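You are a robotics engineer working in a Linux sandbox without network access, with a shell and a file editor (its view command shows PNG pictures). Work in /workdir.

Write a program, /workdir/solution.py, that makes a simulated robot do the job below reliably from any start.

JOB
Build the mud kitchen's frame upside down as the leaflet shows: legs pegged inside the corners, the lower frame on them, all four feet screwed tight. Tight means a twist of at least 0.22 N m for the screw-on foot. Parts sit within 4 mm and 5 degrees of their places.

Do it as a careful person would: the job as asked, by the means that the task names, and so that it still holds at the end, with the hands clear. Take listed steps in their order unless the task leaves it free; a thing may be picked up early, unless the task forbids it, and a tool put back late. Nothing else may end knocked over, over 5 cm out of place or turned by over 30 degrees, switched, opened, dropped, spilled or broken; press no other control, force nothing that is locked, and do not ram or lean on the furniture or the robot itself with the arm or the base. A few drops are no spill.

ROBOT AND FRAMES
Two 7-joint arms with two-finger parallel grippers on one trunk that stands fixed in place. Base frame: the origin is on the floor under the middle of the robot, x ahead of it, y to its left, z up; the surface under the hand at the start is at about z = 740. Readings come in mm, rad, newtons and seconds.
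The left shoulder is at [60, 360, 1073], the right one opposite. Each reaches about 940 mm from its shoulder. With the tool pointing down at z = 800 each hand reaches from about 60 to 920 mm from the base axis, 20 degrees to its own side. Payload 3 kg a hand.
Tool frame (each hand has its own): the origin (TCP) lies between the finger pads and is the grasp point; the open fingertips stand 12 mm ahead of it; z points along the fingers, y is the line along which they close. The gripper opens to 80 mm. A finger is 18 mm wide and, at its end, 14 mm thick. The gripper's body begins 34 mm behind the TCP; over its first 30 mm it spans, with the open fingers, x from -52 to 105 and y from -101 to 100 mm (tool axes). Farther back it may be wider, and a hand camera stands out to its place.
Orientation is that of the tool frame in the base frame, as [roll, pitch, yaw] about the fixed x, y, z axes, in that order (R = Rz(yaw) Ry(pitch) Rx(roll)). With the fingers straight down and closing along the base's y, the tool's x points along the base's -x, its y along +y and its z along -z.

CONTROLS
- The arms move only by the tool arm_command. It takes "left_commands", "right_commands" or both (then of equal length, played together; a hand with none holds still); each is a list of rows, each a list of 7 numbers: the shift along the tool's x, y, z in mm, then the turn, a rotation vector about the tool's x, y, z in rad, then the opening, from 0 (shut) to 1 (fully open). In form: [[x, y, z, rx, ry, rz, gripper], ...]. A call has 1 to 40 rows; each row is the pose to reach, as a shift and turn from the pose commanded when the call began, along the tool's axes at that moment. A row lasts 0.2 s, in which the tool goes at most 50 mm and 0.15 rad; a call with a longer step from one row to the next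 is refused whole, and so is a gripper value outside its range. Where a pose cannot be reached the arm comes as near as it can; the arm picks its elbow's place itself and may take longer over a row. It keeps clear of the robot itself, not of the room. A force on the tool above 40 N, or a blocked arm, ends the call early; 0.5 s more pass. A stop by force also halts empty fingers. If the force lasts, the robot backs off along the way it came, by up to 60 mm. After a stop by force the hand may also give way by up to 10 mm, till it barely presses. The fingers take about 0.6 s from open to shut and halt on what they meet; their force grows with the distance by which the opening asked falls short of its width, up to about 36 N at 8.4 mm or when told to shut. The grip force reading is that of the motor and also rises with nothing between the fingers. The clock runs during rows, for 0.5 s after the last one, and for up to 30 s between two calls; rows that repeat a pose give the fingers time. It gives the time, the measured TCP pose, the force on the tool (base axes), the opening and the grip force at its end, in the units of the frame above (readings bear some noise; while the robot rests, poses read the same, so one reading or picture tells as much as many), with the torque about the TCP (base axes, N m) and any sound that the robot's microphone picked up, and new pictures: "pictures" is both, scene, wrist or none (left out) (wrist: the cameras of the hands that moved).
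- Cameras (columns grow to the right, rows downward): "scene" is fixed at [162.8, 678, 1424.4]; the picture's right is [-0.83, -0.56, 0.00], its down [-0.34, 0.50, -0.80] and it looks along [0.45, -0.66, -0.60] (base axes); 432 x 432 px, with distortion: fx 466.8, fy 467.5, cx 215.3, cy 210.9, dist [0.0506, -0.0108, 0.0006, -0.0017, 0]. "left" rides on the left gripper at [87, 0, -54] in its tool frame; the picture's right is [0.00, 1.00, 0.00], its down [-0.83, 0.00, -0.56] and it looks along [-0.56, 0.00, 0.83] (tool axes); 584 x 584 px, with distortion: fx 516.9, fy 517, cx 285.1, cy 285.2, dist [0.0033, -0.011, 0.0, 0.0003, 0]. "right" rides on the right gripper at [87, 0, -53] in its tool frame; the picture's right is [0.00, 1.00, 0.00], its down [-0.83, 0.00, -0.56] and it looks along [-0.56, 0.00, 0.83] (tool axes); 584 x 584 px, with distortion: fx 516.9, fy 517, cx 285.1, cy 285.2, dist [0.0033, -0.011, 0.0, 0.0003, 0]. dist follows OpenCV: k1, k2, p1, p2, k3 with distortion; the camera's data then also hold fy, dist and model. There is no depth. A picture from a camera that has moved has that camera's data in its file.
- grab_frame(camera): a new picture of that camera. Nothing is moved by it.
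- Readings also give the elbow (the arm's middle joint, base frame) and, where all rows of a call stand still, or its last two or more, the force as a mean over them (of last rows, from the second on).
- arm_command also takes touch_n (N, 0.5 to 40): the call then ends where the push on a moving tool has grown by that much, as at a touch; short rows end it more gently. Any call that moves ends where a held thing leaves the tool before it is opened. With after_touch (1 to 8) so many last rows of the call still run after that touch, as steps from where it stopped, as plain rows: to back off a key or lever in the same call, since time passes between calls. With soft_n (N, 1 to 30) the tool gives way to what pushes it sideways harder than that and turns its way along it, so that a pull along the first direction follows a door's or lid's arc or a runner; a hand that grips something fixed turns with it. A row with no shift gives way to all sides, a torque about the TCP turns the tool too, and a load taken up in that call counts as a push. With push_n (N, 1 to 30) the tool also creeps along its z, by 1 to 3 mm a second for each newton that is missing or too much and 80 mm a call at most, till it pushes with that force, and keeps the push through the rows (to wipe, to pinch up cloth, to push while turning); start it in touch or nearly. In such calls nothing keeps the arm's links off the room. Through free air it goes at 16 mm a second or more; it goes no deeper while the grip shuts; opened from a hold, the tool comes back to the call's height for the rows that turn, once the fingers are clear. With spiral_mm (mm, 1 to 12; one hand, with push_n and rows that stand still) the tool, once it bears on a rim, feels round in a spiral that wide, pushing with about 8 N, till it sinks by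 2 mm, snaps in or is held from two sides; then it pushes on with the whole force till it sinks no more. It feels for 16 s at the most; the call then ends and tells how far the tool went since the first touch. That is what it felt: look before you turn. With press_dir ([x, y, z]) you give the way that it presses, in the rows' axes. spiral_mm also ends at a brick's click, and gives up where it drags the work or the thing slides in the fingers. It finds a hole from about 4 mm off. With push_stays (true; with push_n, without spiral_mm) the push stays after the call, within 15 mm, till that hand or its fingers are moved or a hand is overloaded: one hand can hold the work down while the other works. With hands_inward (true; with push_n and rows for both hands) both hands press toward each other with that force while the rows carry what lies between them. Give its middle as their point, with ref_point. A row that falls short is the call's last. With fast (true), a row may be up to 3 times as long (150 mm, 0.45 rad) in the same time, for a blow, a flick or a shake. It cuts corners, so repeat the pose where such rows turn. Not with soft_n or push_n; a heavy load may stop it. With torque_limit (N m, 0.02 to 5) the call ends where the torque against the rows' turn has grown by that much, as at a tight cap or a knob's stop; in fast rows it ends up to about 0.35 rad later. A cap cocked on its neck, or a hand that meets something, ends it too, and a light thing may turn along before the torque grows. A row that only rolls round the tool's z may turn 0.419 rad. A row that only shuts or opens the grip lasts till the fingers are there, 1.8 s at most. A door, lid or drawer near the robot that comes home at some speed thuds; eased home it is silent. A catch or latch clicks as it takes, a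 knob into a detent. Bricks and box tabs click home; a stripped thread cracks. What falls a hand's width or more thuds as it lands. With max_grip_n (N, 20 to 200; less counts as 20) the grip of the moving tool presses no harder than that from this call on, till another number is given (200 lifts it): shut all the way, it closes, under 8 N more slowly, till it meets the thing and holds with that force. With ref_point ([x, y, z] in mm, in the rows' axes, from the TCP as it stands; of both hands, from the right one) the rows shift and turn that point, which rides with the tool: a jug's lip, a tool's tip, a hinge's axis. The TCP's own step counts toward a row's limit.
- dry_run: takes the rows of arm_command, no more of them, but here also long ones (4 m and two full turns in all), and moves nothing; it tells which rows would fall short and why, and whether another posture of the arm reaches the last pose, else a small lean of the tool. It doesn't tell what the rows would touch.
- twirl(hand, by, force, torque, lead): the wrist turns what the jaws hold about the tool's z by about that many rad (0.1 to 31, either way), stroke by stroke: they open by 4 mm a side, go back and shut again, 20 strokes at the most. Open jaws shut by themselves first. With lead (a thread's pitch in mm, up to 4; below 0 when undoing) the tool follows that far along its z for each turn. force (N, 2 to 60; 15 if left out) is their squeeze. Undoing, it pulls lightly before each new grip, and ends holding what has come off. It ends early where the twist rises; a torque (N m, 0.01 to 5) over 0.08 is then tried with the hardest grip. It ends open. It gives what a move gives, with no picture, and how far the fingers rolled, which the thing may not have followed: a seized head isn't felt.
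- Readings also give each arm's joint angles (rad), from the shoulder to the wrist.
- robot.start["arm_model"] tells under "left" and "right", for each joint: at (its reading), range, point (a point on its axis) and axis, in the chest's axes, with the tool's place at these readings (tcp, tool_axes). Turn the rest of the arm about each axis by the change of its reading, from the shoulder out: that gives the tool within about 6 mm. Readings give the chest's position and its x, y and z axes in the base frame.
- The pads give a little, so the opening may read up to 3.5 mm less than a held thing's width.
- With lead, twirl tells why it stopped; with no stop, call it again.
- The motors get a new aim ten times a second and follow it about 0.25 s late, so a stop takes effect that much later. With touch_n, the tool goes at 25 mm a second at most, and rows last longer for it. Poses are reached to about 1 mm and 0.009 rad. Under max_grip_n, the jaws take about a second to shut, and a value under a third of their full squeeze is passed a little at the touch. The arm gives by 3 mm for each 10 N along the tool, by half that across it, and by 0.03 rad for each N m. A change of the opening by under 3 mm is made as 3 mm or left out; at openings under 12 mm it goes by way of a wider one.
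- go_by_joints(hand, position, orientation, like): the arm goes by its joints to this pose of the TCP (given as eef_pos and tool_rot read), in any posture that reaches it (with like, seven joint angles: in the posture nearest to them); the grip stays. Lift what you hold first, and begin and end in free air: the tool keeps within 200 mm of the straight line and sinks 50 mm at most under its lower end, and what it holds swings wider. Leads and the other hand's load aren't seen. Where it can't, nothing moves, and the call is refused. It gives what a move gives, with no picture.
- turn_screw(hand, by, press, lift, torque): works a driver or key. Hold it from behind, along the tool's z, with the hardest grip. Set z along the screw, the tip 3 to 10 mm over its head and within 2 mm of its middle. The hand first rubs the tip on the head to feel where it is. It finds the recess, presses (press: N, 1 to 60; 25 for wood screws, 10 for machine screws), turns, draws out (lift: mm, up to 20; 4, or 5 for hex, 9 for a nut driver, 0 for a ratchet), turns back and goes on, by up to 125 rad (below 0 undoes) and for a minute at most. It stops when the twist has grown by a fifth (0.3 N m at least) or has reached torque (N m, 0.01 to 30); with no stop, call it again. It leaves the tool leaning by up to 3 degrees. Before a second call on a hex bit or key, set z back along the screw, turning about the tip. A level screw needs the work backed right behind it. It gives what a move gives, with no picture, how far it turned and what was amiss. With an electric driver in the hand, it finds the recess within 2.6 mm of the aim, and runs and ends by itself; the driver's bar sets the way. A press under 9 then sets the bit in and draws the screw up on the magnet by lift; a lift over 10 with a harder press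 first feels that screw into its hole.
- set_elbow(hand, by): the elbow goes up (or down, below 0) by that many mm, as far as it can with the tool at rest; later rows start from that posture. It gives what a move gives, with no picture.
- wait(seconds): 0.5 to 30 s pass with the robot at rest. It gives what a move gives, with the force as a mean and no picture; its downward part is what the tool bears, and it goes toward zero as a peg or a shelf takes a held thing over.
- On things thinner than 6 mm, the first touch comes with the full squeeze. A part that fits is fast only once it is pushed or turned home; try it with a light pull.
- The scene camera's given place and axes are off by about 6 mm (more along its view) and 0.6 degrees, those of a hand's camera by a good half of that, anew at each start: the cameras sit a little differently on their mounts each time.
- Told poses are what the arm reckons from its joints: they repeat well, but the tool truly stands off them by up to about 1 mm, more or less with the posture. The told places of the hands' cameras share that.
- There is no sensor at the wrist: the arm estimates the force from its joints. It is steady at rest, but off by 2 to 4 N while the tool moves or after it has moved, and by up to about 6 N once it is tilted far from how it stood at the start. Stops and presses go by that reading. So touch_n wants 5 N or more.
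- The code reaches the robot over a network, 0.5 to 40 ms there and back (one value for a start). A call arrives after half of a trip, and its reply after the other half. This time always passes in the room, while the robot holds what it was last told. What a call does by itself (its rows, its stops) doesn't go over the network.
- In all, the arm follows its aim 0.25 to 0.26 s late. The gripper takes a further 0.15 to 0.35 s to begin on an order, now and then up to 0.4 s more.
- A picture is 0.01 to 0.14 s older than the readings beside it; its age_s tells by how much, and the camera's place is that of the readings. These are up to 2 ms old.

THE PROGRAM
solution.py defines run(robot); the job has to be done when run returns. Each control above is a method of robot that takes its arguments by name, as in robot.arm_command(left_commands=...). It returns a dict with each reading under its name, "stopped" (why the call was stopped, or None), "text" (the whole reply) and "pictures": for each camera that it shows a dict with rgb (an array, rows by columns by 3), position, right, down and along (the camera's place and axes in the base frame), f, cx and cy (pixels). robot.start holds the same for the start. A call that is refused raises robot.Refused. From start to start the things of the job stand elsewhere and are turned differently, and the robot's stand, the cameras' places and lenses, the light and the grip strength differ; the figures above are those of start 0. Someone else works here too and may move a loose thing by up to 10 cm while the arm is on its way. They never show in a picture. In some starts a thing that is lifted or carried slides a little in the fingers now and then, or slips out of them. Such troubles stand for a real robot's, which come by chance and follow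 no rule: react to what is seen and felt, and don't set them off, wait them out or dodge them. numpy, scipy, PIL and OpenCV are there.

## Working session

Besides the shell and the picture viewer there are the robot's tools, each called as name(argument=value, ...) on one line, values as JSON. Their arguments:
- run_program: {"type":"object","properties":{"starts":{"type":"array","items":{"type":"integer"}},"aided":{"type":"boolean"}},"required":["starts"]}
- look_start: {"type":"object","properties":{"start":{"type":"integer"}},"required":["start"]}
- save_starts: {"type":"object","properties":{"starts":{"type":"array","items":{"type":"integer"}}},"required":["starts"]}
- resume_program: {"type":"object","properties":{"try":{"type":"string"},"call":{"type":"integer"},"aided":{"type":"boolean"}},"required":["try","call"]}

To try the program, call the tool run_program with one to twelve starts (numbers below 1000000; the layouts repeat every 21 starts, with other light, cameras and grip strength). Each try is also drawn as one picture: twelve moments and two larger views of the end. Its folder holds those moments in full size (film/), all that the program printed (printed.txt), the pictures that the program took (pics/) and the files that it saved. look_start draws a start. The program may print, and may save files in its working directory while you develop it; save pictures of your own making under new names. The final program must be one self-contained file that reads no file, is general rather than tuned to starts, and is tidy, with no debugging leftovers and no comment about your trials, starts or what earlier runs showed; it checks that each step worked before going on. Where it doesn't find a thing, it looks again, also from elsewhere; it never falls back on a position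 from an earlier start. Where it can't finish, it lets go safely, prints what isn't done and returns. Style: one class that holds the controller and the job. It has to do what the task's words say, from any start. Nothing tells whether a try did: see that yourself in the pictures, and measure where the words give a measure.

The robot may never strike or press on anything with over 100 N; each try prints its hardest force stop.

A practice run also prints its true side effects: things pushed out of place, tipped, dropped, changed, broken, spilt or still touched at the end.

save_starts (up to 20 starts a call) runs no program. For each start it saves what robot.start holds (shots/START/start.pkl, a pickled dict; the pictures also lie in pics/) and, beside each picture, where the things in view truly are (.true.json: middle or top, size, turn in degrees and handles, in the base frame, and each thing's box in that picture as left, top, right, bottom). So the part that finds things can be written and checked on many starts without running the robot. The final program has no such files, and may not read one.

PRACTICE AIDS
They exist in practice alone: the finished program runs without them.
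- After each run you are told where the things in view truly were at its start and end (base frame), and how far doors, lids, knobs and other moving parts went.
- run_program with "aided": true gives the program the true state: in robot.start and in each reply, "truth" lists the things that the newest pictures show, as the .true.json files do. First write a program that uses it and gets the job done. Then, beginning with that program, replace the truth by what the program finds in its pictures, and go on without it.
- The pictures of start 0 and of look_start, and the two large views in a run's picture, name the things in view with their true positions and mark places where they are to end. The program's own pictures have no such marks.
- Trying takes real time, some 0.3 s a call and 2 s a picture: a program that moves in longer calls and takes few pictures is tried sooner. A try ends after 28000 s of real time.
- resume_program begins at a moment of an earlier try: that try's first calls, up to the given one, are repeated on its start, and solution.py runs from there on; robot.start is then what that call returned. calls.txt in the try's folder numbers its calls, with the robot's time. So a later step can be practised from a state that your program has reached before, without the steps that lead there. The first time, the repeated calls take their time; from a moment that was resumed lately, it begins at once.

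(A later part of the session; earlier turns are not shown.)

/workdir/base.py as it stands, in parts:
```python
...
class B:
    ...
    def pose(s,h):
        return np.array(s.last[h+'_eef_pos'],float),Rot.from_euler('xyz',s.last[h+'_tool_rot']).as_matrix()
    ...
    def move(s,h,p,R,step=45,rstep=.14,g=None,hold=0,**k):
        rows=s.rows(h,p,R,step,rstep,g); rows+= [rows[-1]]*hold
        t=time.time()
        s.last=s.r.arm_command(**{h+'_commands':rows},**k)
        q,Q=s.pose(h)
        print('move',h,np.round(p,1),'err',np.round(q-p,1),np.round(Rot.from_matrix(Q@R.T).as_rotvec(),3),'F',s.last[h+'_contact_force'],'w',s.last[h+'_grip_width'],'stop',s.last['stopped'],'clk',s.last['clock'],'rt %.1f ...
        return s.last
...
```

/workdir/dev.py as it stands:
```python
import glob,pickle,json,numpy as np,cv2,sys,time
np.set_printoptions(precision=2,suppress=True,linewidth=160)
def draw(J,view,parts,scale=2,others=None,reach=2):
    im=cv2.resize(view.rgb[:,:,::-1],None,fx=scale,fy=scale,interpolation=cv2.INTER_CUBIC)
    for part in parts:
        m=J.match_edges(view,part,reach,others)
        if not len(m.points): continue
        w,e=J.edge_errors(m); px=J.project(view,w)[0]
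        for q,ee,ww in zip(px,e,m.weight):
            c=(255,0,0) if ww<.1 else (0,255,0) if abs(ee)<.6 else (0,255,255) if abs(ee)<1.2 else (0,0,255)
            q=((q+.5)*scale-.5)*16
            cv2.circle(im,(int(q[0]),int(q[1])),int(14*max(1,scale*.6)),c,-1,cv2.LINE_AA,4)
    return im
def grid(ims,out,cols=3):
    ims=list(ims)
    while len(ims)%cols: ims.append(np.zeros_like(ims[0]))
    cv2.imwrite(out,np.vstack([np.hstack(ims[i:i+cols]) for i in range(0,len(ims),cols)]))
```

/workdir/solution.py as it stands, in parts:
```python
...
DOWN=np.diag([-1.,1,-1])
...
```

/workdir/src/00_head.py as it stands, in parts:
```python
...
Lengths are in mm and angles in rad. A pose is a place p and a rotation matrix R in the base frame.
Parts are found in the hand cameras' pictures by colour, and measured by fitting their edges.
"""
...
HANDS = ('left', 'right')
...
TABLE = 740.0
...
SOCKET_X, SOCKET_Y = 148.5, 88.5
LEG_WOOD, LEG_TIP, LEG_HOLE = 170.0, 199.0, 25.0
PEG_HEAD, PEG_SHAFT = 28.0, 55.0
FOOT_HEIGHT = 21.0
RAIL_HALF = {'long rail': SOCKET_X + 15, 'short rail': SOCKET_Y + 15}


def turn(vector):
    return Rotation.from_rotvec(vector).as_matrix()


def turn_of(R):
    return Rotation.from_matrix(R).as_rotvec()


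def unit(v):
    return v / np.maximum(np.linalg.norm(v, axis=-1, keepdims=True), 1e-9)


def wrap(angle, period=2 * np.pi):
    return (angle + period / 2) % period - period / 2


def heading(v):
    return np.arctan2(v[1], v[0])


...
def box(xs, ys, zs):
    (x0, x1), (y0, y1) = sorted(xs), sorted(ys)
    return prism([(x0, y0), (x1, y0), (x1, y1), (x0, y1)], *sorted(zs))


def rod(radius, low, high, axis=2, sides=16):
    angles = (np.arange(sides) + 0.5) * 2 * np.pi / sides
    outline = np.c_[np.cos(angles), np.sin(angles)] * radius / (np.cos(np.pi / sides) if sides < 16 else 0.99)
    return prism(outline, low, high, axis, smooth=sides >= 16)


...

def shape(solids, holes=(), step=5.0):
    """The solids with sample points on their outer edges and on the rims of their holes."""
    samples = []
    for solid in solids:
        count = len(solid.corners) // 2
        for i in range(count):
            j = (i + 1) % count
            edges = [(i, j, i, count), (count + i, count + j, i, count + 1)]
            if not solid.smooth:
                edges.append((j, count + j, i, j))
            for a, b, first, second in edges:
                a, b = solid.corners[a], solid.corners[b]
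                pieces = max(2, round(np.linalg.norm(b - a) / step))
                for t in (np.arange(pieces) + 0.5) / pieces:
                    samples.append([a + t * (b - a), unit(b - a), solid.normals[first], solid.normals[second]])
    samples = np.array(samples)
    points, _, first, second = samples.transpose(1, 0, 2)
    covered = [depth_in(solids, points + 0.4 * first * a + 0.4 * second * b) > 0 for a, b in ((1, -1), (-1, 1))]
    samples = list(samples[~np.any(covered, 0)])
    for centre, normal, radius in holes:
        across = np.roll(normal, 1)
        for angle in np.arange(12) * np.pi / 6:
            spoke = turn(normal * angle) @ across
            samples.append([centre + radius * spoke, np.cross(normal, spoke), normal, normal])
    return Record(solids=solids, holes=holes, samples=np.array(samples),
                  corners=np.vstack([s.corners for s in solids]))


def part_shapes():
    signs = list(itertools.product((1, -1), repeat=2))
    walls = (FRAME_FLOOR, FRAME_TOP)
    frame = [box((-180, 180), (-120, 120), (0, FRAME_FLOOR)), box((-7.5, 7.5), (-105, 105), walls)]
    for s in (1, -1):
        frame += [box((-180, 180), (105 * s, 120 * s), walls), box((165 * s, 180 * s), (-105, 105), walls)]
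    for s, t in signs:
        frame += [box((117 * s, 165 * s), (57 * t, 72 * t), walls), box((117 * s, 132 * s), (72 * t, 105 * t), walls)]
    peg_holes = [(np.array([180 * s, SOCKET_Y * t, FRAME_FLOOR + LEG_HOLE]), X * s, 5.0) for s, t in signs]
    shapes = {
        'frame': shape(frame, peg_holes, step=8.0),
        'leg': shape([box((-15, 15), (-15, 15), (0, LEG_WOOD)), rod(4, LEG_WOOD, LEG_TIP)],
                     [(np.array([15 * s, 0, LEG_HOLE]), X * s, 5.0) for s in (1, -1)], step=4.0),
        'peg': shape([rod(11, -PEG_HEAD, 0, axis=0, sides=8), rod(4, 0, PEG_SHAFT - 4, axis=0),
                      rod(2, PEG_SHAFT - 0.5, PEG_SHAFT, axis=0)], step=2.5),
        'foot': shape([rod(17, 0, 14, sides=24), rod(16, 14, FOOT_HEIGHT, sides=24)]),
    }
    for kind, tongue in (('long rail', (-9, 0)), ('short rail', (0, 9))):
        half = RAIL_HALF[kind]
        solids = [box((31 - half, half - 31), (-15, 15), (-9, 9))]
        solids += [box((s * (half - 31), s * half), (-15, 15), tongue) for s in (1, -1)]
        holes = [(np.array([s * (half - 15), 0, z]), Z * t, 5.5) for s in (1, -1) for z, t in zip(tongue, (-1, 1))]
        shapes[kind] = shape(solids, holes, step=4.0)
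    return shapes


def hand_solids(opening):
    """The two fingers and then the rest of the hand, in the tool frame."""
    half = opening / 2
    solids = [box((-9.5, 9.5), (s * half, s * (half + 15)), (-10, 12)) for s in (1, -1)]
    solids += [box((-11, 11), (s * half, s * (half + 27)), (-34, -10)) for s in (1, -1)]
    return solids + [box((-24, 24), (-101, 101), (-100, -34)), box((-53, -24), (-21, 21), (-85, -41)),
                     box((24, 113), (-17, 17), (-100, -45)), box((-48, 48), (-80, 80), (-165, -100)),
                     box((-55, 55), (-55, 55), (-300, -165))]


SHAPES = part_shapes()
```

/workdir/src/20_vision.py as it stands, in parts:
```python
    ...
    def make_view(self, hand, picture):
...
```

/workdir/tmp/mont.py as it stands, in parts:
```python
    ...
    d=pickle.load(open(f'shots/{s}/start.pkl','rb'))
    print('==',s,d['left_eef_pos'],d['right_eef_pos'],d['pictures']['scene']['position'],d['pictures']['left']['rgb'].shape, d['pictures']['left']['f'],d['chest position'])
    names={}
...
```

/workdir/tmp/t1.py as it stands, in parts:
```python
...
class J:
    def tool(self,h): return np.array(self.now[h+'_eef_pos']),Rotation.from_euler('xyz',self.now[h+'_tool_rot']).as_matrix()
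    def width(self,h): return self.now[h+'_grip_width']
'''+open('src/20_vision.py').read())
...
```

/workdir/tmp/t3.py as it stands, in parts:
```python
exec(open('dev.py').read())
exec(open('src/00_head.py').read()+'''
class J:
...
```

```bash
cd /workdir; python3 - <<'E'
s=open('src/00_head.py').read()
s=s.replace("LEG_WOOD, LEG_TIP, LEG_HOLE = 170.0, 199.0, 25.0\nPEG_HEAD, PEG_SHAFT = 28.0, 55.0\nFOOT_HEIGHT = 21.0","LEG_WOOD, LEG_TIP, LEG_HOLE = 170.0, 199.0, 29.0\nPEG_HEAD, PEG_SHAFT = 27.3, 56.0\nFOOT_HEIGHT = 20.3")
s=s.replace("box((-7.5, 7.5), (-105, 105), walls)","box((-8, 8), (-104, 104), walls)")
s=s.replace("(105 * s, 120 * s), walls), box((165 * s, 180 * s), (-105, 105), walls)]","(104 * s, 120 * s), walls), box((164 * s, 180 * s), (-104, 104), walls)]")
s=s.replace("box((117 * s, 165 * s), (57 * t, 72 * t), walls), box((117 * s, 132 * s), (72 * t, 105 * t), walls)","box((119 * s, 164 * s), (59 * t, 73 * t), walls), box((119 * s, 133 * s), (73 * t, 104 * t), walls)")
s=s.replace("X * s, 5.0)","X * s, 4.8)").replace("Z * t, 5.5)","Z * t, 4.8)").replace("rod(11, -PEG","rod(10.8, -PEG").replace("rod(17, 0, 14, sides=24), rod(16, 14,","rod(16.9, 0, 14, sides=24), rod(15.1, 14,")
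s=s.replace("""    return Record(solids=solids, holes=holes, samples=np.array(samples),
                  corners=np.vstack([s.corners for s in solids]))""","""    return Record(solids=solids, holes=holes, samples=np.array(samples), blocks=blocks_of(solids),
                  corners=np.vstack([s.corners for s in solids]))""")
s=s.replace("def shape(solids,",'''def blocks_of(solids):
    """The solids' bounding blocks. A block is 5 rows: its three axes, its middle and its half sizes."""
    bounds = [(s.corners.min(0), s.corners.max(0)) for s in solids]
    return np.array([np.vstack([np.eye(3), (low + high) / 2, (high - low) / 2]) for low, high in bounds])


def blocks_at(blocks, p, R):
    """The blocks carried to one pose or to many."""
    moved = blocks[:, :4] @ np.swapaxes(R, -1, -2)[..., None, :, :]
    moved[..., 3, :] += p[..., None, :]
    return np.concatenate([moved, np.broadcast_to(blocks[:, 4:], moved[..., :1, :].shape)], -2)


def gaps(moving, fixed, far=60.0):
    """For each set of moving blocks, how near it comes to the fixed ones; below zero if they overlap."""
    offset = fixed[:, 3] - moving[:, :, None, 3]
    spans = [(np.abs(b[..., :3, :]) * b[..., 4, :, None]).sum(-2) for b in (moving, fixed)]
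    i, j, k = np.nonzero((np.abs(offset) - spans[0][:, :, None] - spans[1]).max(-1) < far)
    a, b = moving[i, j], fixed[k]
    crossed = np.cross(a[:, :3, None], b[:, None, :3]).reshape(-1, 9, 3)
    axes = np.concatenate([a[:, :3], b[:, :3], unit(crossed)], 1)
    extent = sum((np.abs(axes @ c[:, :3].transpose(0, 2, 1)) * c[:, None, 4]).sum(2) for c in (a, b))
    apart = np.abs((axes * offset[i, j, k][:, None]).sum(2)) - extent
    apart[np.linalg.norm(axes, axis=2) < 0.5] = -np.inf
    result = np.full(len(moving), far)
    np.minimum.at(result, i, apart.max(1))
    return result


def shape(solids,''')
s=s.replace("""    solids += [box((-11, 11), (s * half, s * (half + 27)), (-34, -10)) for s in (1, -1)]
    return solids + [box((-24, 24), (-101, 101), (-100, -34)), box((-53, -24), (-21, 21), (-85, -41)),
                     box((24, 113), (-17, 17), (-100, -45)), box((-48, 48), (-80, 80), (-165, -100)),
                     box((-55, 55), (-55, 55), (-300, -165))]
""","""    solids += [box((-11, 11), (s * half, s * (half + 27)), (-34, -10)) for s in (1, -1)]
    return solids + [box((-24, 24), (-101, 101), (-100, -34)), box((-53, -24), (-21, 21), (-85, -41)),
                     box((24, 100), (-17, 17), (-100, -47)), box((100, 113), (-17, 17), (-85, -53)),
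                     box((-48, 48), (-92, 92), (-140, -100)), box((-50, 50), (-50, 50), (-300, -140))]
""")
s=s.replace("""RAIL_HALF = {'long rail': SOCKET_X + 15, 'short rail': SOCKET_Y + 15}
""","""RAIL_HALF = {'long rail': SOCKET_X + 15, 'short rail': SOCKET_Y + 15}

UPPER_ARM, FOREARM, FOREARM_BEND, WRIST_OFFSET, HAND_LENGTH = 326.6, 392.8, 0.2116, 88.0, 207.0
""")
open('src/00_head.py','w').write(s)
E
cat > src/10_motion.py <<'E'
class Builder:
    """The controller and the job."""

    def __init__(self, robot):
        self.robot = robot
        self.now = robot.start
        self.arms = robot.start['arm_model']
        self.opening = {hand: self.width(hand) for hand in HANDS}
        self.mount = {hand: np.zeros(6) for hand in HANDS}
        self.held = {hand: None for hand in HANDS}
        self.parts = []
        self.surroundings = np.zeros((0, 5, 3))

    # ---------------------------------------------------------------- readings and plain moves

    def tool(self, hand):
        return (np.array(self.now[hand + '_eef_pos'], float),
                Rotation.from_euler('xyz', self.now[hand + '_tool_rot']).as_matrix())

    def width(self, hand):
        return float(self.now[hand + '_grip_width'])

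    def force(self, hand):
        return np.array(self.now[hand + '_contact_force'], float)

    def take(self, reply):
        """Keeps a reply's readings, and lets what the hands hold ride along."""
        self.now = reply
        for hand, part in self.held.items():
            if part is not None:
                p, R = self.tool(hand)
                part.p, part.R = p + R @ part.in_hand[0], R @ part.in_hand[1]
        return reply['stopped']

    def rows(self, hand, places, turns):
        p, R = self.tool(hand)
        opening = np.full(len(places), np.clip(self.opening[hand] / 80, 0, 1))
        return np.c_[(places - p) @ R, turn_of(R.T @ turns), opening].tolist()

    def follow(self, hand, places, turns, **options):
        """Runs through the poses, one a row. Returns why the arm stopped early, if it did."""
        while len(places):
            swing = np.linalg.norm(turn_of(self.tool(hand)[1].T @ turns[:40]), axis=1)
            count = int(np.argmax(np.r_[swing, np.inf] > 2.9))
            rows = self.rows(hand, places[:count], turns[:count])
            stopped = self.take(self.robot.arm_command(**{hand + '_commands': rows}, **options))
            if stopped:
                return stopped
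            places, turns = places[count:], turns[count:]
        return None

    @staticmethod
    def line(start, end, step=42.0, spin=0.0):
        """Poses from start to end, at most step apart; spin is the part of the turn that is about the vertical."""
        (p0, R0), (p1, R1) = start, end
        rest = turn_of(R0.T @ turn(-Z * spin) @ R1)
        count = int(max(np.linalg.norm(p1 - p0) / step, (np.linalg.norm(rest) + abs(spin)) / 0.135)) + 1
        t = np.arange(1, count + 1)[:, None] / count
        return p0 + t * (p1 - p0), turn(t * spin * Z) @ R0 @ turn(t * rest)

    def move(self, hand, p, R=None, step=42.0, **options):
        here = self.tool(hand)
        return self.follow(hand, *self.line(here, (p, here[1] if R is None else R), step), **options)

    def shift(self, hand, by, step=42.0, **options):
        return self.move(hand, self.tool(hand)[0] + by, step=step, **options)

    def set_jaws(self, hand, opening, **options):
        self.opening[hand] = opening
        return self.shift(hand, np.zeros(3), **options)

    # ---------------------------------------------------------------- reach and room

    def posture(self, hand, p, R):
        """The elbow-up posture at one pose or many. Its slack, in mm, is below zero where the arm can't do it."""
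        arm = self.arms[hand]
        shoulder = np.array(arm['point'][0]) + self.robot.start['chest position']
        z = R[..., 2]
        flange = p - HAND_LENGTH * z
        forearm = (flange - shoulder) * (1, 1, 0)
        for _ in range(8):
            out = unit(forearm - z * (forearm * z).sum(-1, keepdims=True))
            wrist = flange - WRIST_OFFSET * out
            span = np.linalg.norm(wrist - shoulder, axis=-1, keepdims=True)
            ahead = (wrist - shoulder) / span
            above = unit(Z - ahead * ahead[..., 2:])
            length = span.clip(200, UPPER_ARM + FOREARM)
            lift = np.arccos(np.clip((UPPER_ARM ** 2 + length ** 2 - FOREARM ** 2) / (2 * UPPER_ARM * length), -1, 1))
            elbow = shoulder + UPPER_ARM * (ahead * np.cos(lift) + above * np.sin(lift))
            dip = np.arcsin(UPPER_ARM * np.sin(lift) / FOREARM) - FOREARM_BEND
            forearm = ahead * np.cos(dip) - above * np.sin(dip)
        bend = np.arccos(np.clip((forearm * z).sum(-1), -1, 1))
        sense = -1 if hand == 'left' else 1
        low, high = arm['range'][6]
        roll = sense * np.arctan2((out * R[..., 1]).sum(-1), -(out * R[..., 0]).sum(-1))
        roll = wrap(roll - (low + high) / 2) + (low + high) / 2
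        slack = np.min([UPPER_ARM + FOREARM - 8 - span[..., 0], span[..., 0] - 290, 300 * (bend - 0.25),
                        300 * (roll - low - 0.12), 300 * (high - 0.12 - roll),
                        300 * ((unit(out * (1, 1, 0)) * ahead).sum(-1) - 0.2)], 0)
        return Record(slack=slack, twist=sense * roll, elbow=elbow, wrist=wrist, flange=flange, out=out,
                      azimuth=np.arctan2(out[..., 1], out[..., 0]))

    def arm_blocks(self, hand, places, turns, opening):
        """The blocks that hand, wrist and forearm fill at these poses."""
        posture = self.posture(hand, places, turns)
        blocks = [blocks_at(blocks_of(hand_solids(opening)), places, turns)]
        for a, b, extra in ((posture.wrist, posture.flange, 15), (posture.elbow, posture.wrist, 30)):
            along = unit(b - a)
            side = unit(np.cross(along, Z + 1e-3))
            half = np.tile([np.linalg.norm(b - a, axis=1).max() / 2 + extra, 75, 56], (len(places), 1))
            blocks.append(np.stack([along, side, np.cross(along, side), (a + b) / 2 - extra * along, half], 1)[:, None])
        return np.concatenate(blocks, 1)

    def obstacles(self, without=(), parts=None):
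        blocks = [blocks_at(SHAPES[part.kind].blocks, part.p, part.R) for part in (parts or self.parts)
                  if not any(part is other for other in without)]
        return np.concatenate(blocks + [self.surroundings])

    def room(self, hand, places, turns):
        """How clear the arm and its load stay of all else at each of these poses."""
        other = self.other(hand)
        fixed = self.obstacles(without=[self.held[hand]])
        p, R = self.tool(other)
        fixed = np.concatenate([fixed, self.arm_blocks(other, p[None], R[None], self.width(other))[0]])
        moving = self.arm_blocks(hand, places, turns, max(self.width(hand), self.opening[hand]))
        part = self.held[hand]
        if part is not None:
            load = blocks_at(SHAPES[part.kind].blocks, places + turns @ part.in_hand[0], turns @ part.in_hand[1])
            moving = np.concatenate([moving, load], 1)
        return np.minimum(gaps(moving, fixed), self.headroom(moving))

    @staticmethod
    def headroom(blocks):
        """How far each set of blocks stays above the table."""
        return (blocks[..., 3, 2] - (np.abs(blocks[..., :3, 2]) * blocks[..., 4, :]).sum(-1)).min(-1) - TABLE

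    @staticmethod
    def other(hand):
        return HANDS[1 - HANDS.index(hand)]

    def route(self, hand, goal, margin=22.0):
        """The poses of a low, clear way from here to the goal, or None."""
        start = self.tool(hand)
        ends = np.array([start[0], goal[0]]), np.array([start[1], goal[1]])
        room_at_ends = self.room(hand, *ends)
        slack = min(0, self.posture(hand, *ends).slack.min()) - 4
        hub = np.array([500, 250 if hand == 'left' else -250, 0])
        low = max(start[0][2], goal[0][2])
        heights = np.arange(low, max(low + 1, 1220), 30)
        for via, height in [(False, None)] + [(via, h) for via in (False, True) for h in heights]:
            stops = [start, goal]
            if height is not None:
                stops[1:1] = [(np.r_[p[:2], height], R) for p, R in stops]
            if via:
                stops[2:2] = [(hub + height * Z, start[1]), (hub + height * Z, goal[1])]
            pieces = [self.line(a, b, 12.0, self.spin(hand, a, b)) for a, b in zip(stops, stops[1:])]
            places, turns = (np.concatenate(x) for x in zip(*pieces))
            needed = [room - 1 + 0.25 * np.linalg.norm(places - end, axis=1) for room, end in zip(room_at_ends, ends[0])]
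            if self.posture(hand, places, turns).slack.min() > slack and np.all(
                    self.room(hand, places, turns) > np.minimum(margin, np.min(needed, 0))):
                pieces = [self.line(a, b, spin=self.spin(hand, a, b)) for a, b in zip(stops, stops[1:])]
                return [np.concatenate(x) for x in zip(*pieces)]
        return None

    def spin(self, hand, start, end):
        """The turn about the vertical from start to end, the way round that the wrist allows."""
        a, b = self.posture(hand, *start), self.posture(hand, *end)
        expected = b.azimuth - a.azimuth - (b.twist - a.twist)
        return expected + wrap(heading(end[1][:, 1]) - heading(start[1][:, 1]) - expected)

    def travel(self, hand, p, R):
        """Goes through free air to the pose. Tells whether it got there."""
        way = self.route(hand, (p, R))
        if way is None or self.follow(hand, *way):
            return False
        here, facing = self.tool(hand)
        return np.linalg.norm(here - p) < 10 and np.linalg.norm(turn_of(facing.T @ R)) < 0.06

    def look(self, hand):
        return self.make_view(hand, self.robot.grab_frame(camera=hand)['pictures'][hand])

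E
cat > tmp/t4.py <<'E'
exec(open('dev.py').read())
exec(open('src/00_head.py').read()+open('src/10_motion.py').read()+open('src/20_vision.py').read())
d=pickle.load(open('shots/0/start.pkl','rb'))
j=Builder(Record(start=d))
L=pickle.load(open('runs/004_start0/log.pkl','rb'))+pickle.load(open('runs/003_start0/log.pkl','rb'))
for r in L:
    j.now=r['read'];h=r['cam'];P=j.posture(h,*j.tool(h))
    print(h,np.array(j.now[h+'_joint angles']),'tw %.2f sl %.0f'%(P.twist,P.slack),P.elbow-j.now[h+'_elbow'])
E
python3 tmp/t4.py
```

```text
right [ 0.73 -0.43 -0.67  2.08  0.63  1.35 -1.61] tw -1.51 sl 163 [ 2.24 88.52 11.11]
right [ 0.73 -0.43 -0.66  2.09  0.63  1.34 -1.61] tw -1.51 sl 163 [ 1.81 88.58 12.19]
left [ 0.4  -0.08  0.11  2.08  0.02  1.14  0.5 ] tw -0.51 sl 205 [1.25 2.67 0.47]
right [ 0.88 -0.24 -0.46  2.19  0.87  0.96 -1.6 ] tw -1.37 sl 170 [-13.25  30.34   1.32]
right [ 0.88 -0.24 -0.46  2.19  0.87  0.96 -1.6 ] tw -1.37 sl 170 [-12.1   31.46   1.31]
left [ 0.44 -0.08  0.07  2.09  0.01  1.13 -1.06] tw 1.06 sl 205 [ 0.57  2.07 -0.5 ]
right [ 0.16 -0.24  0.22  2.17  0.05  1.21  0.37] tw 0.41 sl 186 [  5.91 -15.42   0.53]
right [ 0.1   0.04  0.05  1.87 -0.07  1.29 -0.89] tw -0.91 sl 161 [-0.86  1.36  0.07]
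right [ 0.11  0.29  0.1   1.6  -0.22  1.26 -1.47] tw -1.56 sl 104 [-2.11  8.55  0.23]
right [ 0.41  0.22 -0.01  1.62  0.18  1.36  1.24] tw 1.31 sl 107 [ 0.93 -1.51  0.46]
right [ 0.36  0.28 -0.1   1.69  0.4   1.06  1.83] tw 1.97 sl -5 [ 1.84 -9.92 -0.25]
right [ 0.23  0.69  0.09  0.99 -0.01  1.9   0.13] tw 0.13 sl 16 [-2.09  5.62  0.85]
right [ 0.23  0.16  0.07  2.61 -0.03  0.37  0.33] tw 0.30 sl 59 [-1.16  3.92 -0.47]
right [0.1  0.15 0.01 2.62 0.   0.38 0.1 ] tw 0.10 sl 56 [ 0.11  0.62 -0.35]
right [-0.11  0.17  0.18  2.6  -0.08  0.38 -1.25] tw -1.31 sl 63 [-0.69 11.29 -0.15]
right [-0.18  0.41  0.05  2.04  0.32  0.8  -2.12] tw -2.01 sl 202 [ 0.54  1.76 -0.37]
left [ 0.53  0.49  0.48  1.28 -0.23  1.42  0.99] tw -0.88 sl 51 [-30.03 -22.01   4.22]
left [ 0.17  0.4   0.56  1.49 -0.21  1.31 -0.31] tw 0.43 sl 84 [-25.9 -33.1   4.6]
left [ 0.25  0.82  0.55  0.9  -0.4   1.5  -1.07] tw 1.21 sl 10 [-21.17 -29.42   9.2 ]
left [-0.27 -0.12  0.37  2.28  0.05  0.97 -0.99] tw 0.95 sl 156 [ 0.83 13.32  0.19]
left [-0.29 -0.27  0.62  2.4   0.18  0.98  0.21] tw -0.35 sl 122 [15.78 47.98  4.19]
left [-0.33 -0.04  0.85  2.1   0.04  1.07  1.38] tw -1.41 sl 164 [5.25 8.54 0.12]
left [-0.39  0.53  0.8   1.54 -0.2   1.63  0.44] tw -0.26 sl 93 [-21.32 -71.6   14.1 ]
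right [-0.05 -0.57  0.01  2.63  0.    1.08 -0.04] tw -0.04 sl 53 [ 0.43 -1.56  0.37]
right [ 0.07  0.48  0.07  1.66 -0.17  0.57  0.25] tw 0.17 sl 114 [-0.84  9.53 -0.19]
right [ 0.31  0.62  0.05  1.42 -0.26  0.7   0.51] tw 0.40 sl 73 [-3.18  8.13  0.73]
right [0.2  0.93 0.11 0.55 0.05 2.12 0.31] tw 0.37 sl -8 [ 0.96 -0.3  -3.15]
right [0.01 0.72 0.04 1.39 0.   1.56 0.05] tw 0.04 sl 67 [-0.14  4.65  0.23]
right [-0.02  0.35  0.02  2.15 -0.01  1.17  0.01] tw -0.00 sl 192 [-0.45  1.59  0.14]
left [ 0.28  0.24  0.06  2.04  0.2   0.78 -1.2 ] tw 1.13 sl 201 [-0.89 -1.76 -0.29]
left [ 0.31 -0.01  0.19  2.42 -0.56  0.39  0.98] tw -0.74 sl 109 [-2.09 -2.99 -0.03]
left [ 0.18  0.02 -0.13  2.33  0.    0.8  -1.17] tw 1.17 sl 143 [0.25 1.17 0.46]
```

```bash
cd /workdir; cat > devtail.py <<'E'

import pickle, time, copy
np.set_printoptions(precision=2,suppress=True,linewidth=170)
class Spy:
    def __init__(s,robot):
        s.r=robot; s.start=robot.start; s.n=0; s.verbose=True; s.t0=time.time()
    def __getattr__(s,name):
        f=getattr(s.r,name)
        def call(**k):
            s.n+=1
            r=f(**k)
            if name not in('grab_frame','dry_run') and s.verbose:
                h=k.get('hand') or ('left' if 'left_commands' in k else 'right')
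                opts={a:b for a,b in k.items() if not a.endswith('commands')}
                extra={a:b for a,b in r.items() if not a.startswith(('left_','right_','chest','left joints','right joints')) and a not in('text','pictures','truth','stopped','clock')}
                print(f"   #{s.n} {r['clock']:.0f}s {name[:5]} {h[0]} n{len(k.get(h+'_commands',[]))} p{r[h+'_eef_pos']} F{r[h+'_contact_force']} T{r[h+'_ft_torque']} w{r[h+'_grip_width']}",opts or '',r['stopped'] or '',extra or '')
            return r
        return call
class Dev(Builder):
    def __init__(s,robot):
        super().__init__(Spy(robot)); s.k=0
    def look(s,hand):
        v=super().look(hand)
        s.k+=1
        rec=dict(vars(v)); rec['image']=None; rec['rgb']=cv2.imencode('.png',v.rgb)[1]
        pickle.dump((rec,[dict(vars(p)) for p in s.parts],s.mount),open(f'v{s.robot.n:04d}.pkl','wb'))
        return v
    def state(s,name):
        pickle.dump({k:v for k,v in vars(s).items() if k not in('robot','now')},open(f's_{name}.pkl','wb')); print('STATE',name,'call',s.robot.n)
def from_truth(t):
    n=t['name'];c=np.array(t['centre']);R=turn(Z*t['yaw']*DEG)
    if 'frame' in n: return Record(kind='frame',p=c-33*Z,R=R)
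    if 'leg' in n: return Record(kind='leg',p=c-99*Z,R=R)
    if 'foot' in n: return Record(kind='foot',p=c-10*Z,R=R)
    if 'rail' in n: return Record(kind=n.split()[0]+' rail',p=c,R=R)
    R=turn(Z*(-np.pi/2 if c[1]>0 else np.pi/2))
    return Record(kind='peg',p=c-R[:,0]*13.5,R=R)
def look_pose(target,dist,R):
    along=R@np.array([-.5618,0,.8273]); c=np.array(target,float)-dist*along
    return c-R@np.array([87,0,-54.]),R
E
python3 - <<'E'
import pickle,numpy as np
from scipy.spatial.transform import Rotation
v,parts,m=pickle.load(open('/workdir/tmp/t2.pkl','rb'))
open('/workdir/s0.py','w').write('P0='+repr([(p.kind,p.p.round(1).tolist(),round(float(Rotation.from_matrix(p.R).as_rotvec()[2]),4)) for p in parts])+'\nM0='+repr({h:x.round(4).tolist() for h,x in m.items()})+'\n')
E
cat > ex3.py <<'E'
FLAT=[5,5,.1,.001,.001,.1]
def setup(robot):
    b=Dev(robot)
    b.parts=[Record(kind=k,p=np.array(p),R=turn(Z*y)) for k,p,y in P0]
    b.mount={h:np.array(m) for h,m in M0.items()}
    return b
def leg_in(b,h,leg,sx,sy,gyaw,test=False):
    fr=b.parts[0]
    b.opening[h]=52
    R=aim(heading(leg.R[:,0])+gyaw)
    print(b.travel(h,leg.p+260*Z,R))
    v=b.look(h); p0=leg.p.copy(); b.fit([leg],[v],[FLAT]); print('leg',leg.p-p0,leg.quality,leg.support,leg.doubt)
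    R=aim(heading(leg.R[:,0])+gyaw)
    b.move(h,leg.p+215*Z,R); b.move(h,leg.p+168*Z,R,step=20)
    b.set_jaws(h,0)
    p,R=b.tool(h); leg.in_hand=((leg.p-p)@R,R.T@leg.R); b.held[h]=leg
    b.shift(h,40*Z,step=20)
    v=b.look(h); print('in hand before',leg.in_hand[0],turn_of(leg.in_hand[1]@leg.R.T@b.tool(h)[1])/DEG)
    def meas(v):
        b.fit([leg],[v],[[2,2,2,.02,.02,.02]],reaches=(8,4,2)); p,R=b.tool(h)
        old=leg.in_hand; leg.in_hand=((leg.p-p)@R,R.T@leg.R); print('in hand',leg.in_hand[0],turn_of(leg.in_hand[1]@old[1].T)/DEG,leg.quality,leg.support,leg.doubt*[1,1,1,57,57,57])
    meas(v)
    def goal(z):
        best=None
        for k in(0,1):
            Rl=fr.R@turn(Z*np.pi*k); pl=fr.p+fr.R@[SOCKET_X*sx,SOCKET_Y*sy,z]
            R=Rl@leg.in_hand[1].T; p=pl-R@leg.in_hand[0]; s=b.posture(h,p,R); sc=min(s.slack,40)-abs(s.twist)
            if best is None or sc>best[0]: best=(sc,p,R)
        return best[1:]
    print(b.travel(h,*goal(FRAME_TOP+25)))
    b.move(h,*goal(FRAME_TOP+4))
    for i in range(4 if test else 2):
        v=b.look(h); p0=fr.p.copy(); b.fit([fr],[v],[[2,2,.5,.002,.002,.02]],reaches=(4,2,2)); print('frame',fr.p-p0,fr.quality,fr.support)
        meas(v)
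        loc=(leg.p-fr.p)@fr.R-[SOCKET_X*sx,SOCKET_Y*sy,FRAME_TOP]; print('ERR',loc,wrap(heading(leg.R[:,0])-heading(fr.R[:,0]),np.pi)/DEG,fr.R.T@leg.R[:,2]/DEG)
        b.move(h,*goal(FRAME_TOP+3))
        loc=(leg.p-fr.p)@fr.R-[SOCKET_X*sx,SOCKET_Y*sy,FRAME_TOP]; print(' told after',loc,wrap(heading(leg.R[:,0])-heading(fr.R[:,0]),np.pi)/DEG,fr.R.T@leg.R[:,2]/DEG)
    st=b.shift(h,-12*Z,step=2,touch_n=6)
    loc=(leg.p-fr.p)@fr.R-[SOCKET_X*sx,SOCKET_Y*sy,FRAME_TOP]; print(' told after',loc)
    if st:
        b.look(h)
        b.take(b.robot.arm_command(**{h+'_commands':[[0,0,0,0,0,0,0]]*5},push_n=8,spiral_mm=3))
        loc=(leg.p-fr.p)@fr.R-[SOCKET_X*sx,SOCKET_Y*sy,FRAME_TOP]; print(' told after',loc)
    b.shift(h,-(loc[2]+58)*Z,step=5,touch_n=10)
    loc=(leg.p-fr.p)@fr.R-[SOCKET_X*sx,SOCKET_Y*sy,FRAME_FLOOR]; print(' told after',loc)
    b.held[h]=None; b.set_jaws(h,50); b.shift(h,70*Z)
    v=b.look(h); b.fit([leg,fr],[v],[[2,2,2,.02,.02,.02],[2,2,.5,.002,.002,.02]])
    loc=(leg.p-fr.p)@fr.R-[SOCKET_X*sx,SOCKET_Y*sy,FRAME_FLOOR]; print(' seen',loc,wrap(heading(leg.R[:,0])-heading(fr.R[:,0]),np.pi)/DEG,fr.R.T@leg.R[:,2]/DEG)
def run(robot):
    b=setup(robot)
    leg_in(b,'left',b.parts[1],-1,1,0,True)
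    leg_in(b,'left',b.parts[7],-1,-1,np.pi/2)
    b.travel('left',np.array([450,400,1100.]),DOWN)
    leg_in(b,'right',b.parts[3],1,1,np.pi/2)
    leg_in(b,'right',b.parts[5],1,-1,np.pi)
    b.state('legs')
E
cat src/*.py devtail.py s0.py ex3.py > solution.py
```

```text
(no output)
```

run_program(starts=[0], aided=true)

```text
start 0: the program ran to its end; ended at 114 s after 81 calls; force stops 0; side effects: none; picture: runs/005_start0/film.png
truly, at the start (base frame, mm): upturned top frame middle [685.0, -171.0, 773.0], turned -80.0 degrees; pine leg middle [697.0, 98.0, 839.0], turned -18.0 degrees; red locking peg middle [474.0, 74.0, 751.0], turned -4.0 degrees; pine leg middle [781.0, -468.0, 839.0], turned -64.0 degrees; red locking peg middle [475.0, -414.0, 751.0], turned -15.0 degrees; pine leg middle [510.0, -527.0, 839.0], turned -164.0 degrees; red locking peg middle [499.0, -314.0, 751.0], turned -13.0 degrees; pine leg middle [545.0, 367.0, 839.0], turned -10.0 degrees; red locking peg middle [536.0, 115.0, 751.0], turned -11.0 degrees; long lower rail middle [639.0, 277.0, 749.0], turned 0.0 degrees; short lower rail middle [536.0, 217.0, 749.0], turned -176.0 degrees; long lower rail middle [594.0, -588.0, 749.0], turned 0.0 degrees; short lower rail middle [582.0, -675.0, 749.0], turned 2.0 degrees; screw-on foot middle [784.0, 143.0, 750.0], turned -59.0 degrees; screw-on foot middle [655.0, -490.0, 750.0], turned 143.0 degrees; screw-on foot middle [486.0, -231.0, 750.0], turned -150.0 degrees
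truly, at the end (base frame, mm): upturned top frame middle [685.0, -171.0, 773.0], turned -80.0 degrees; pine leg middle [745.0, -10.0, 849.0], turned -80.0 degrees; red locking peg middle [474.0, 74.0, 751.0], turned -4.0 degrees; red locking peg middle [475.0, -414.0, 751.0], turned -15.0 degrees; pine leg middle [610.0, -247.0, 821.0], turned -6.0 degrees; red locking peg middle [499.0, -314.0, 751.0], turned -13.0 degrees; pine leg middle [571.0, -41.0, 849.0], turned -80.0 degrees; red locking peg middle [536.0, 115.0, 751.0], turned -11.0 degrees; long lower rail middle [639.0, 277.0, 749.0], turned 0.0 degrees; short lower rail middle [536.0, 217.0, 749.0], turned -176.0 degrees; long lower rail middle [594.0, -588.0, 749.0], turned 0.0 degrees; short lower rail middle [582.0, -675.0, 749.0], turned 2.0 degrees; screw-on foot middle [784.0, 143.0, 750.0], turned -59.0 degrees; screw-on foot middle [655.0, -490.0, 750.0], turned 143.0 degrees; screw-on foot middle [486.0, -231.0, 750.0], turned -150.0 degrees; screw-on foot middle [675.0, 393.0, 750.0], turned 50.0 degrees
 0. -0. -0.]
in hand [ -0.35  -0.42 168.92] [0.   0.19 0.05] 0.8888888888888888 112 [0.15 0.14 0.15 0.05 0.1  0.39]
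   #69 90s arm_c r n16 p[624.1, -334.8, 999.5] F[0.0, 0.5, 0.0] T[0.05, 0.03, 0.12] w29.7   
True
   #70 90s arm_c r n1 p[623.2, -334.6, 976.4] F[-0.5, -0.4, 0.6] T[0.16, -0.08, 0.22] w29.7   
frame [-0.97  0.32 -0.01] 0.676056338028169 48
in hand [  1.89  -0.76 168.3 ] [ 0.2   0.09 -0.31] 0.8951612903225806 111 [0.14 0.16 0.19 0.08 0.05 0.4 ]
ERR [-1.81 -0.44  4.48] 0.10972723091138192 [ 0.11  0.23 57.3 ]
   #72 91s arm_c r n1 p[624.1, -335.7, 974.6] F[-0.9, 0.6, -0.4] T[0.0, -0.17, 0.15] w29.7   
 told after [-0.73 -0.12  2.68] 0.10967537627977658 [ 0.17  0.35 57.29]
frame [0.86 0.48 0.35] 0.7714285714285715 54
in hand [  1.97  -0.55 168.37] [-0.03  0.1  -0.05] 0.8951612903225806 111 [0.15 0.16 0.19 0.08 0.05 0.41]
ERR [-0.23 -0.51  2.12] 0.29178752473076075 [ 0.32  0.32 57.29]
   #74 92s arm_c r n1 p[623.9, -335.7, 975.5] F[-0.3, 0.3, -0.9] T[0.04, -0.26, 0.12] w29.7   
 told after [ 1.08 -0.16  3.  ] -0.22347101038702613 [-0.13  0.14 57.3 ]
   #75 94s arm_c r n7 p[623.3, -335.0, 973.8] F[0.6, 0.6, 0.1] T[0.03, -0.11, 0.14] w29.7 {'touch_n': 6} stopped in row 4 (right hand): the force on the tool changed by as much as was asked; the commanded pose now lies on the row's line, as far along as the tool got {'stopped in row 4 (right hand)': "the force on the tool changed by as much as was asked; the commanded pose now lies on the row's line, as far along as the tool got"}
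 told after [ 0.28 -0.62  1.31]
   #77 110s arm_c r n5 p[624.1, -336.4, 973.4] F[-0.5, 2.0, 6.0] T[0.44, 0.33, 0.1] w29.7 {'push_n': 8, 'spiral_mm': 3}  {'the right tool went since the first touch': [0.5, -1.7, -0.5]}
 told after [0.63 1.08 0.92]
   #78 112s arm_c r n12 p[624.6, -337.4, 973.3] F[0.0, 0.2, 0.4] T[0.13, 0.07, 0.13] w29.7 {'touch_n': 10} stopped in row 3 (right hand): the force on the tool changed by as much as was asked; the commanded pose now lies on the row's line, as far along as the tool got {'stopped in row 3 (right hand)': "the force on the tool changed by as much as was asked; the commanded pose now lies on the row's line, as far along as the tool got"}
 told after [ 2.72  1.07 54.81]
   #79 113s arm_c r n1 p[623.9, -337.9, 973.3] F[0.5, 1.5, -0.4] T[0.0, 0.12, 0.12] w49.6   
   #80 114s arm_c r n2 p[623.3, -337.7, 1043.3] F[0.2, -0.1, -0.3] T[0.12, 0.26, 0.09] w49.6   
 seen [ 2.14  1.35 55.31] -0.2988616856751043 [ 0.17 -0.23 57.3 ]
STATE legs call 81
```

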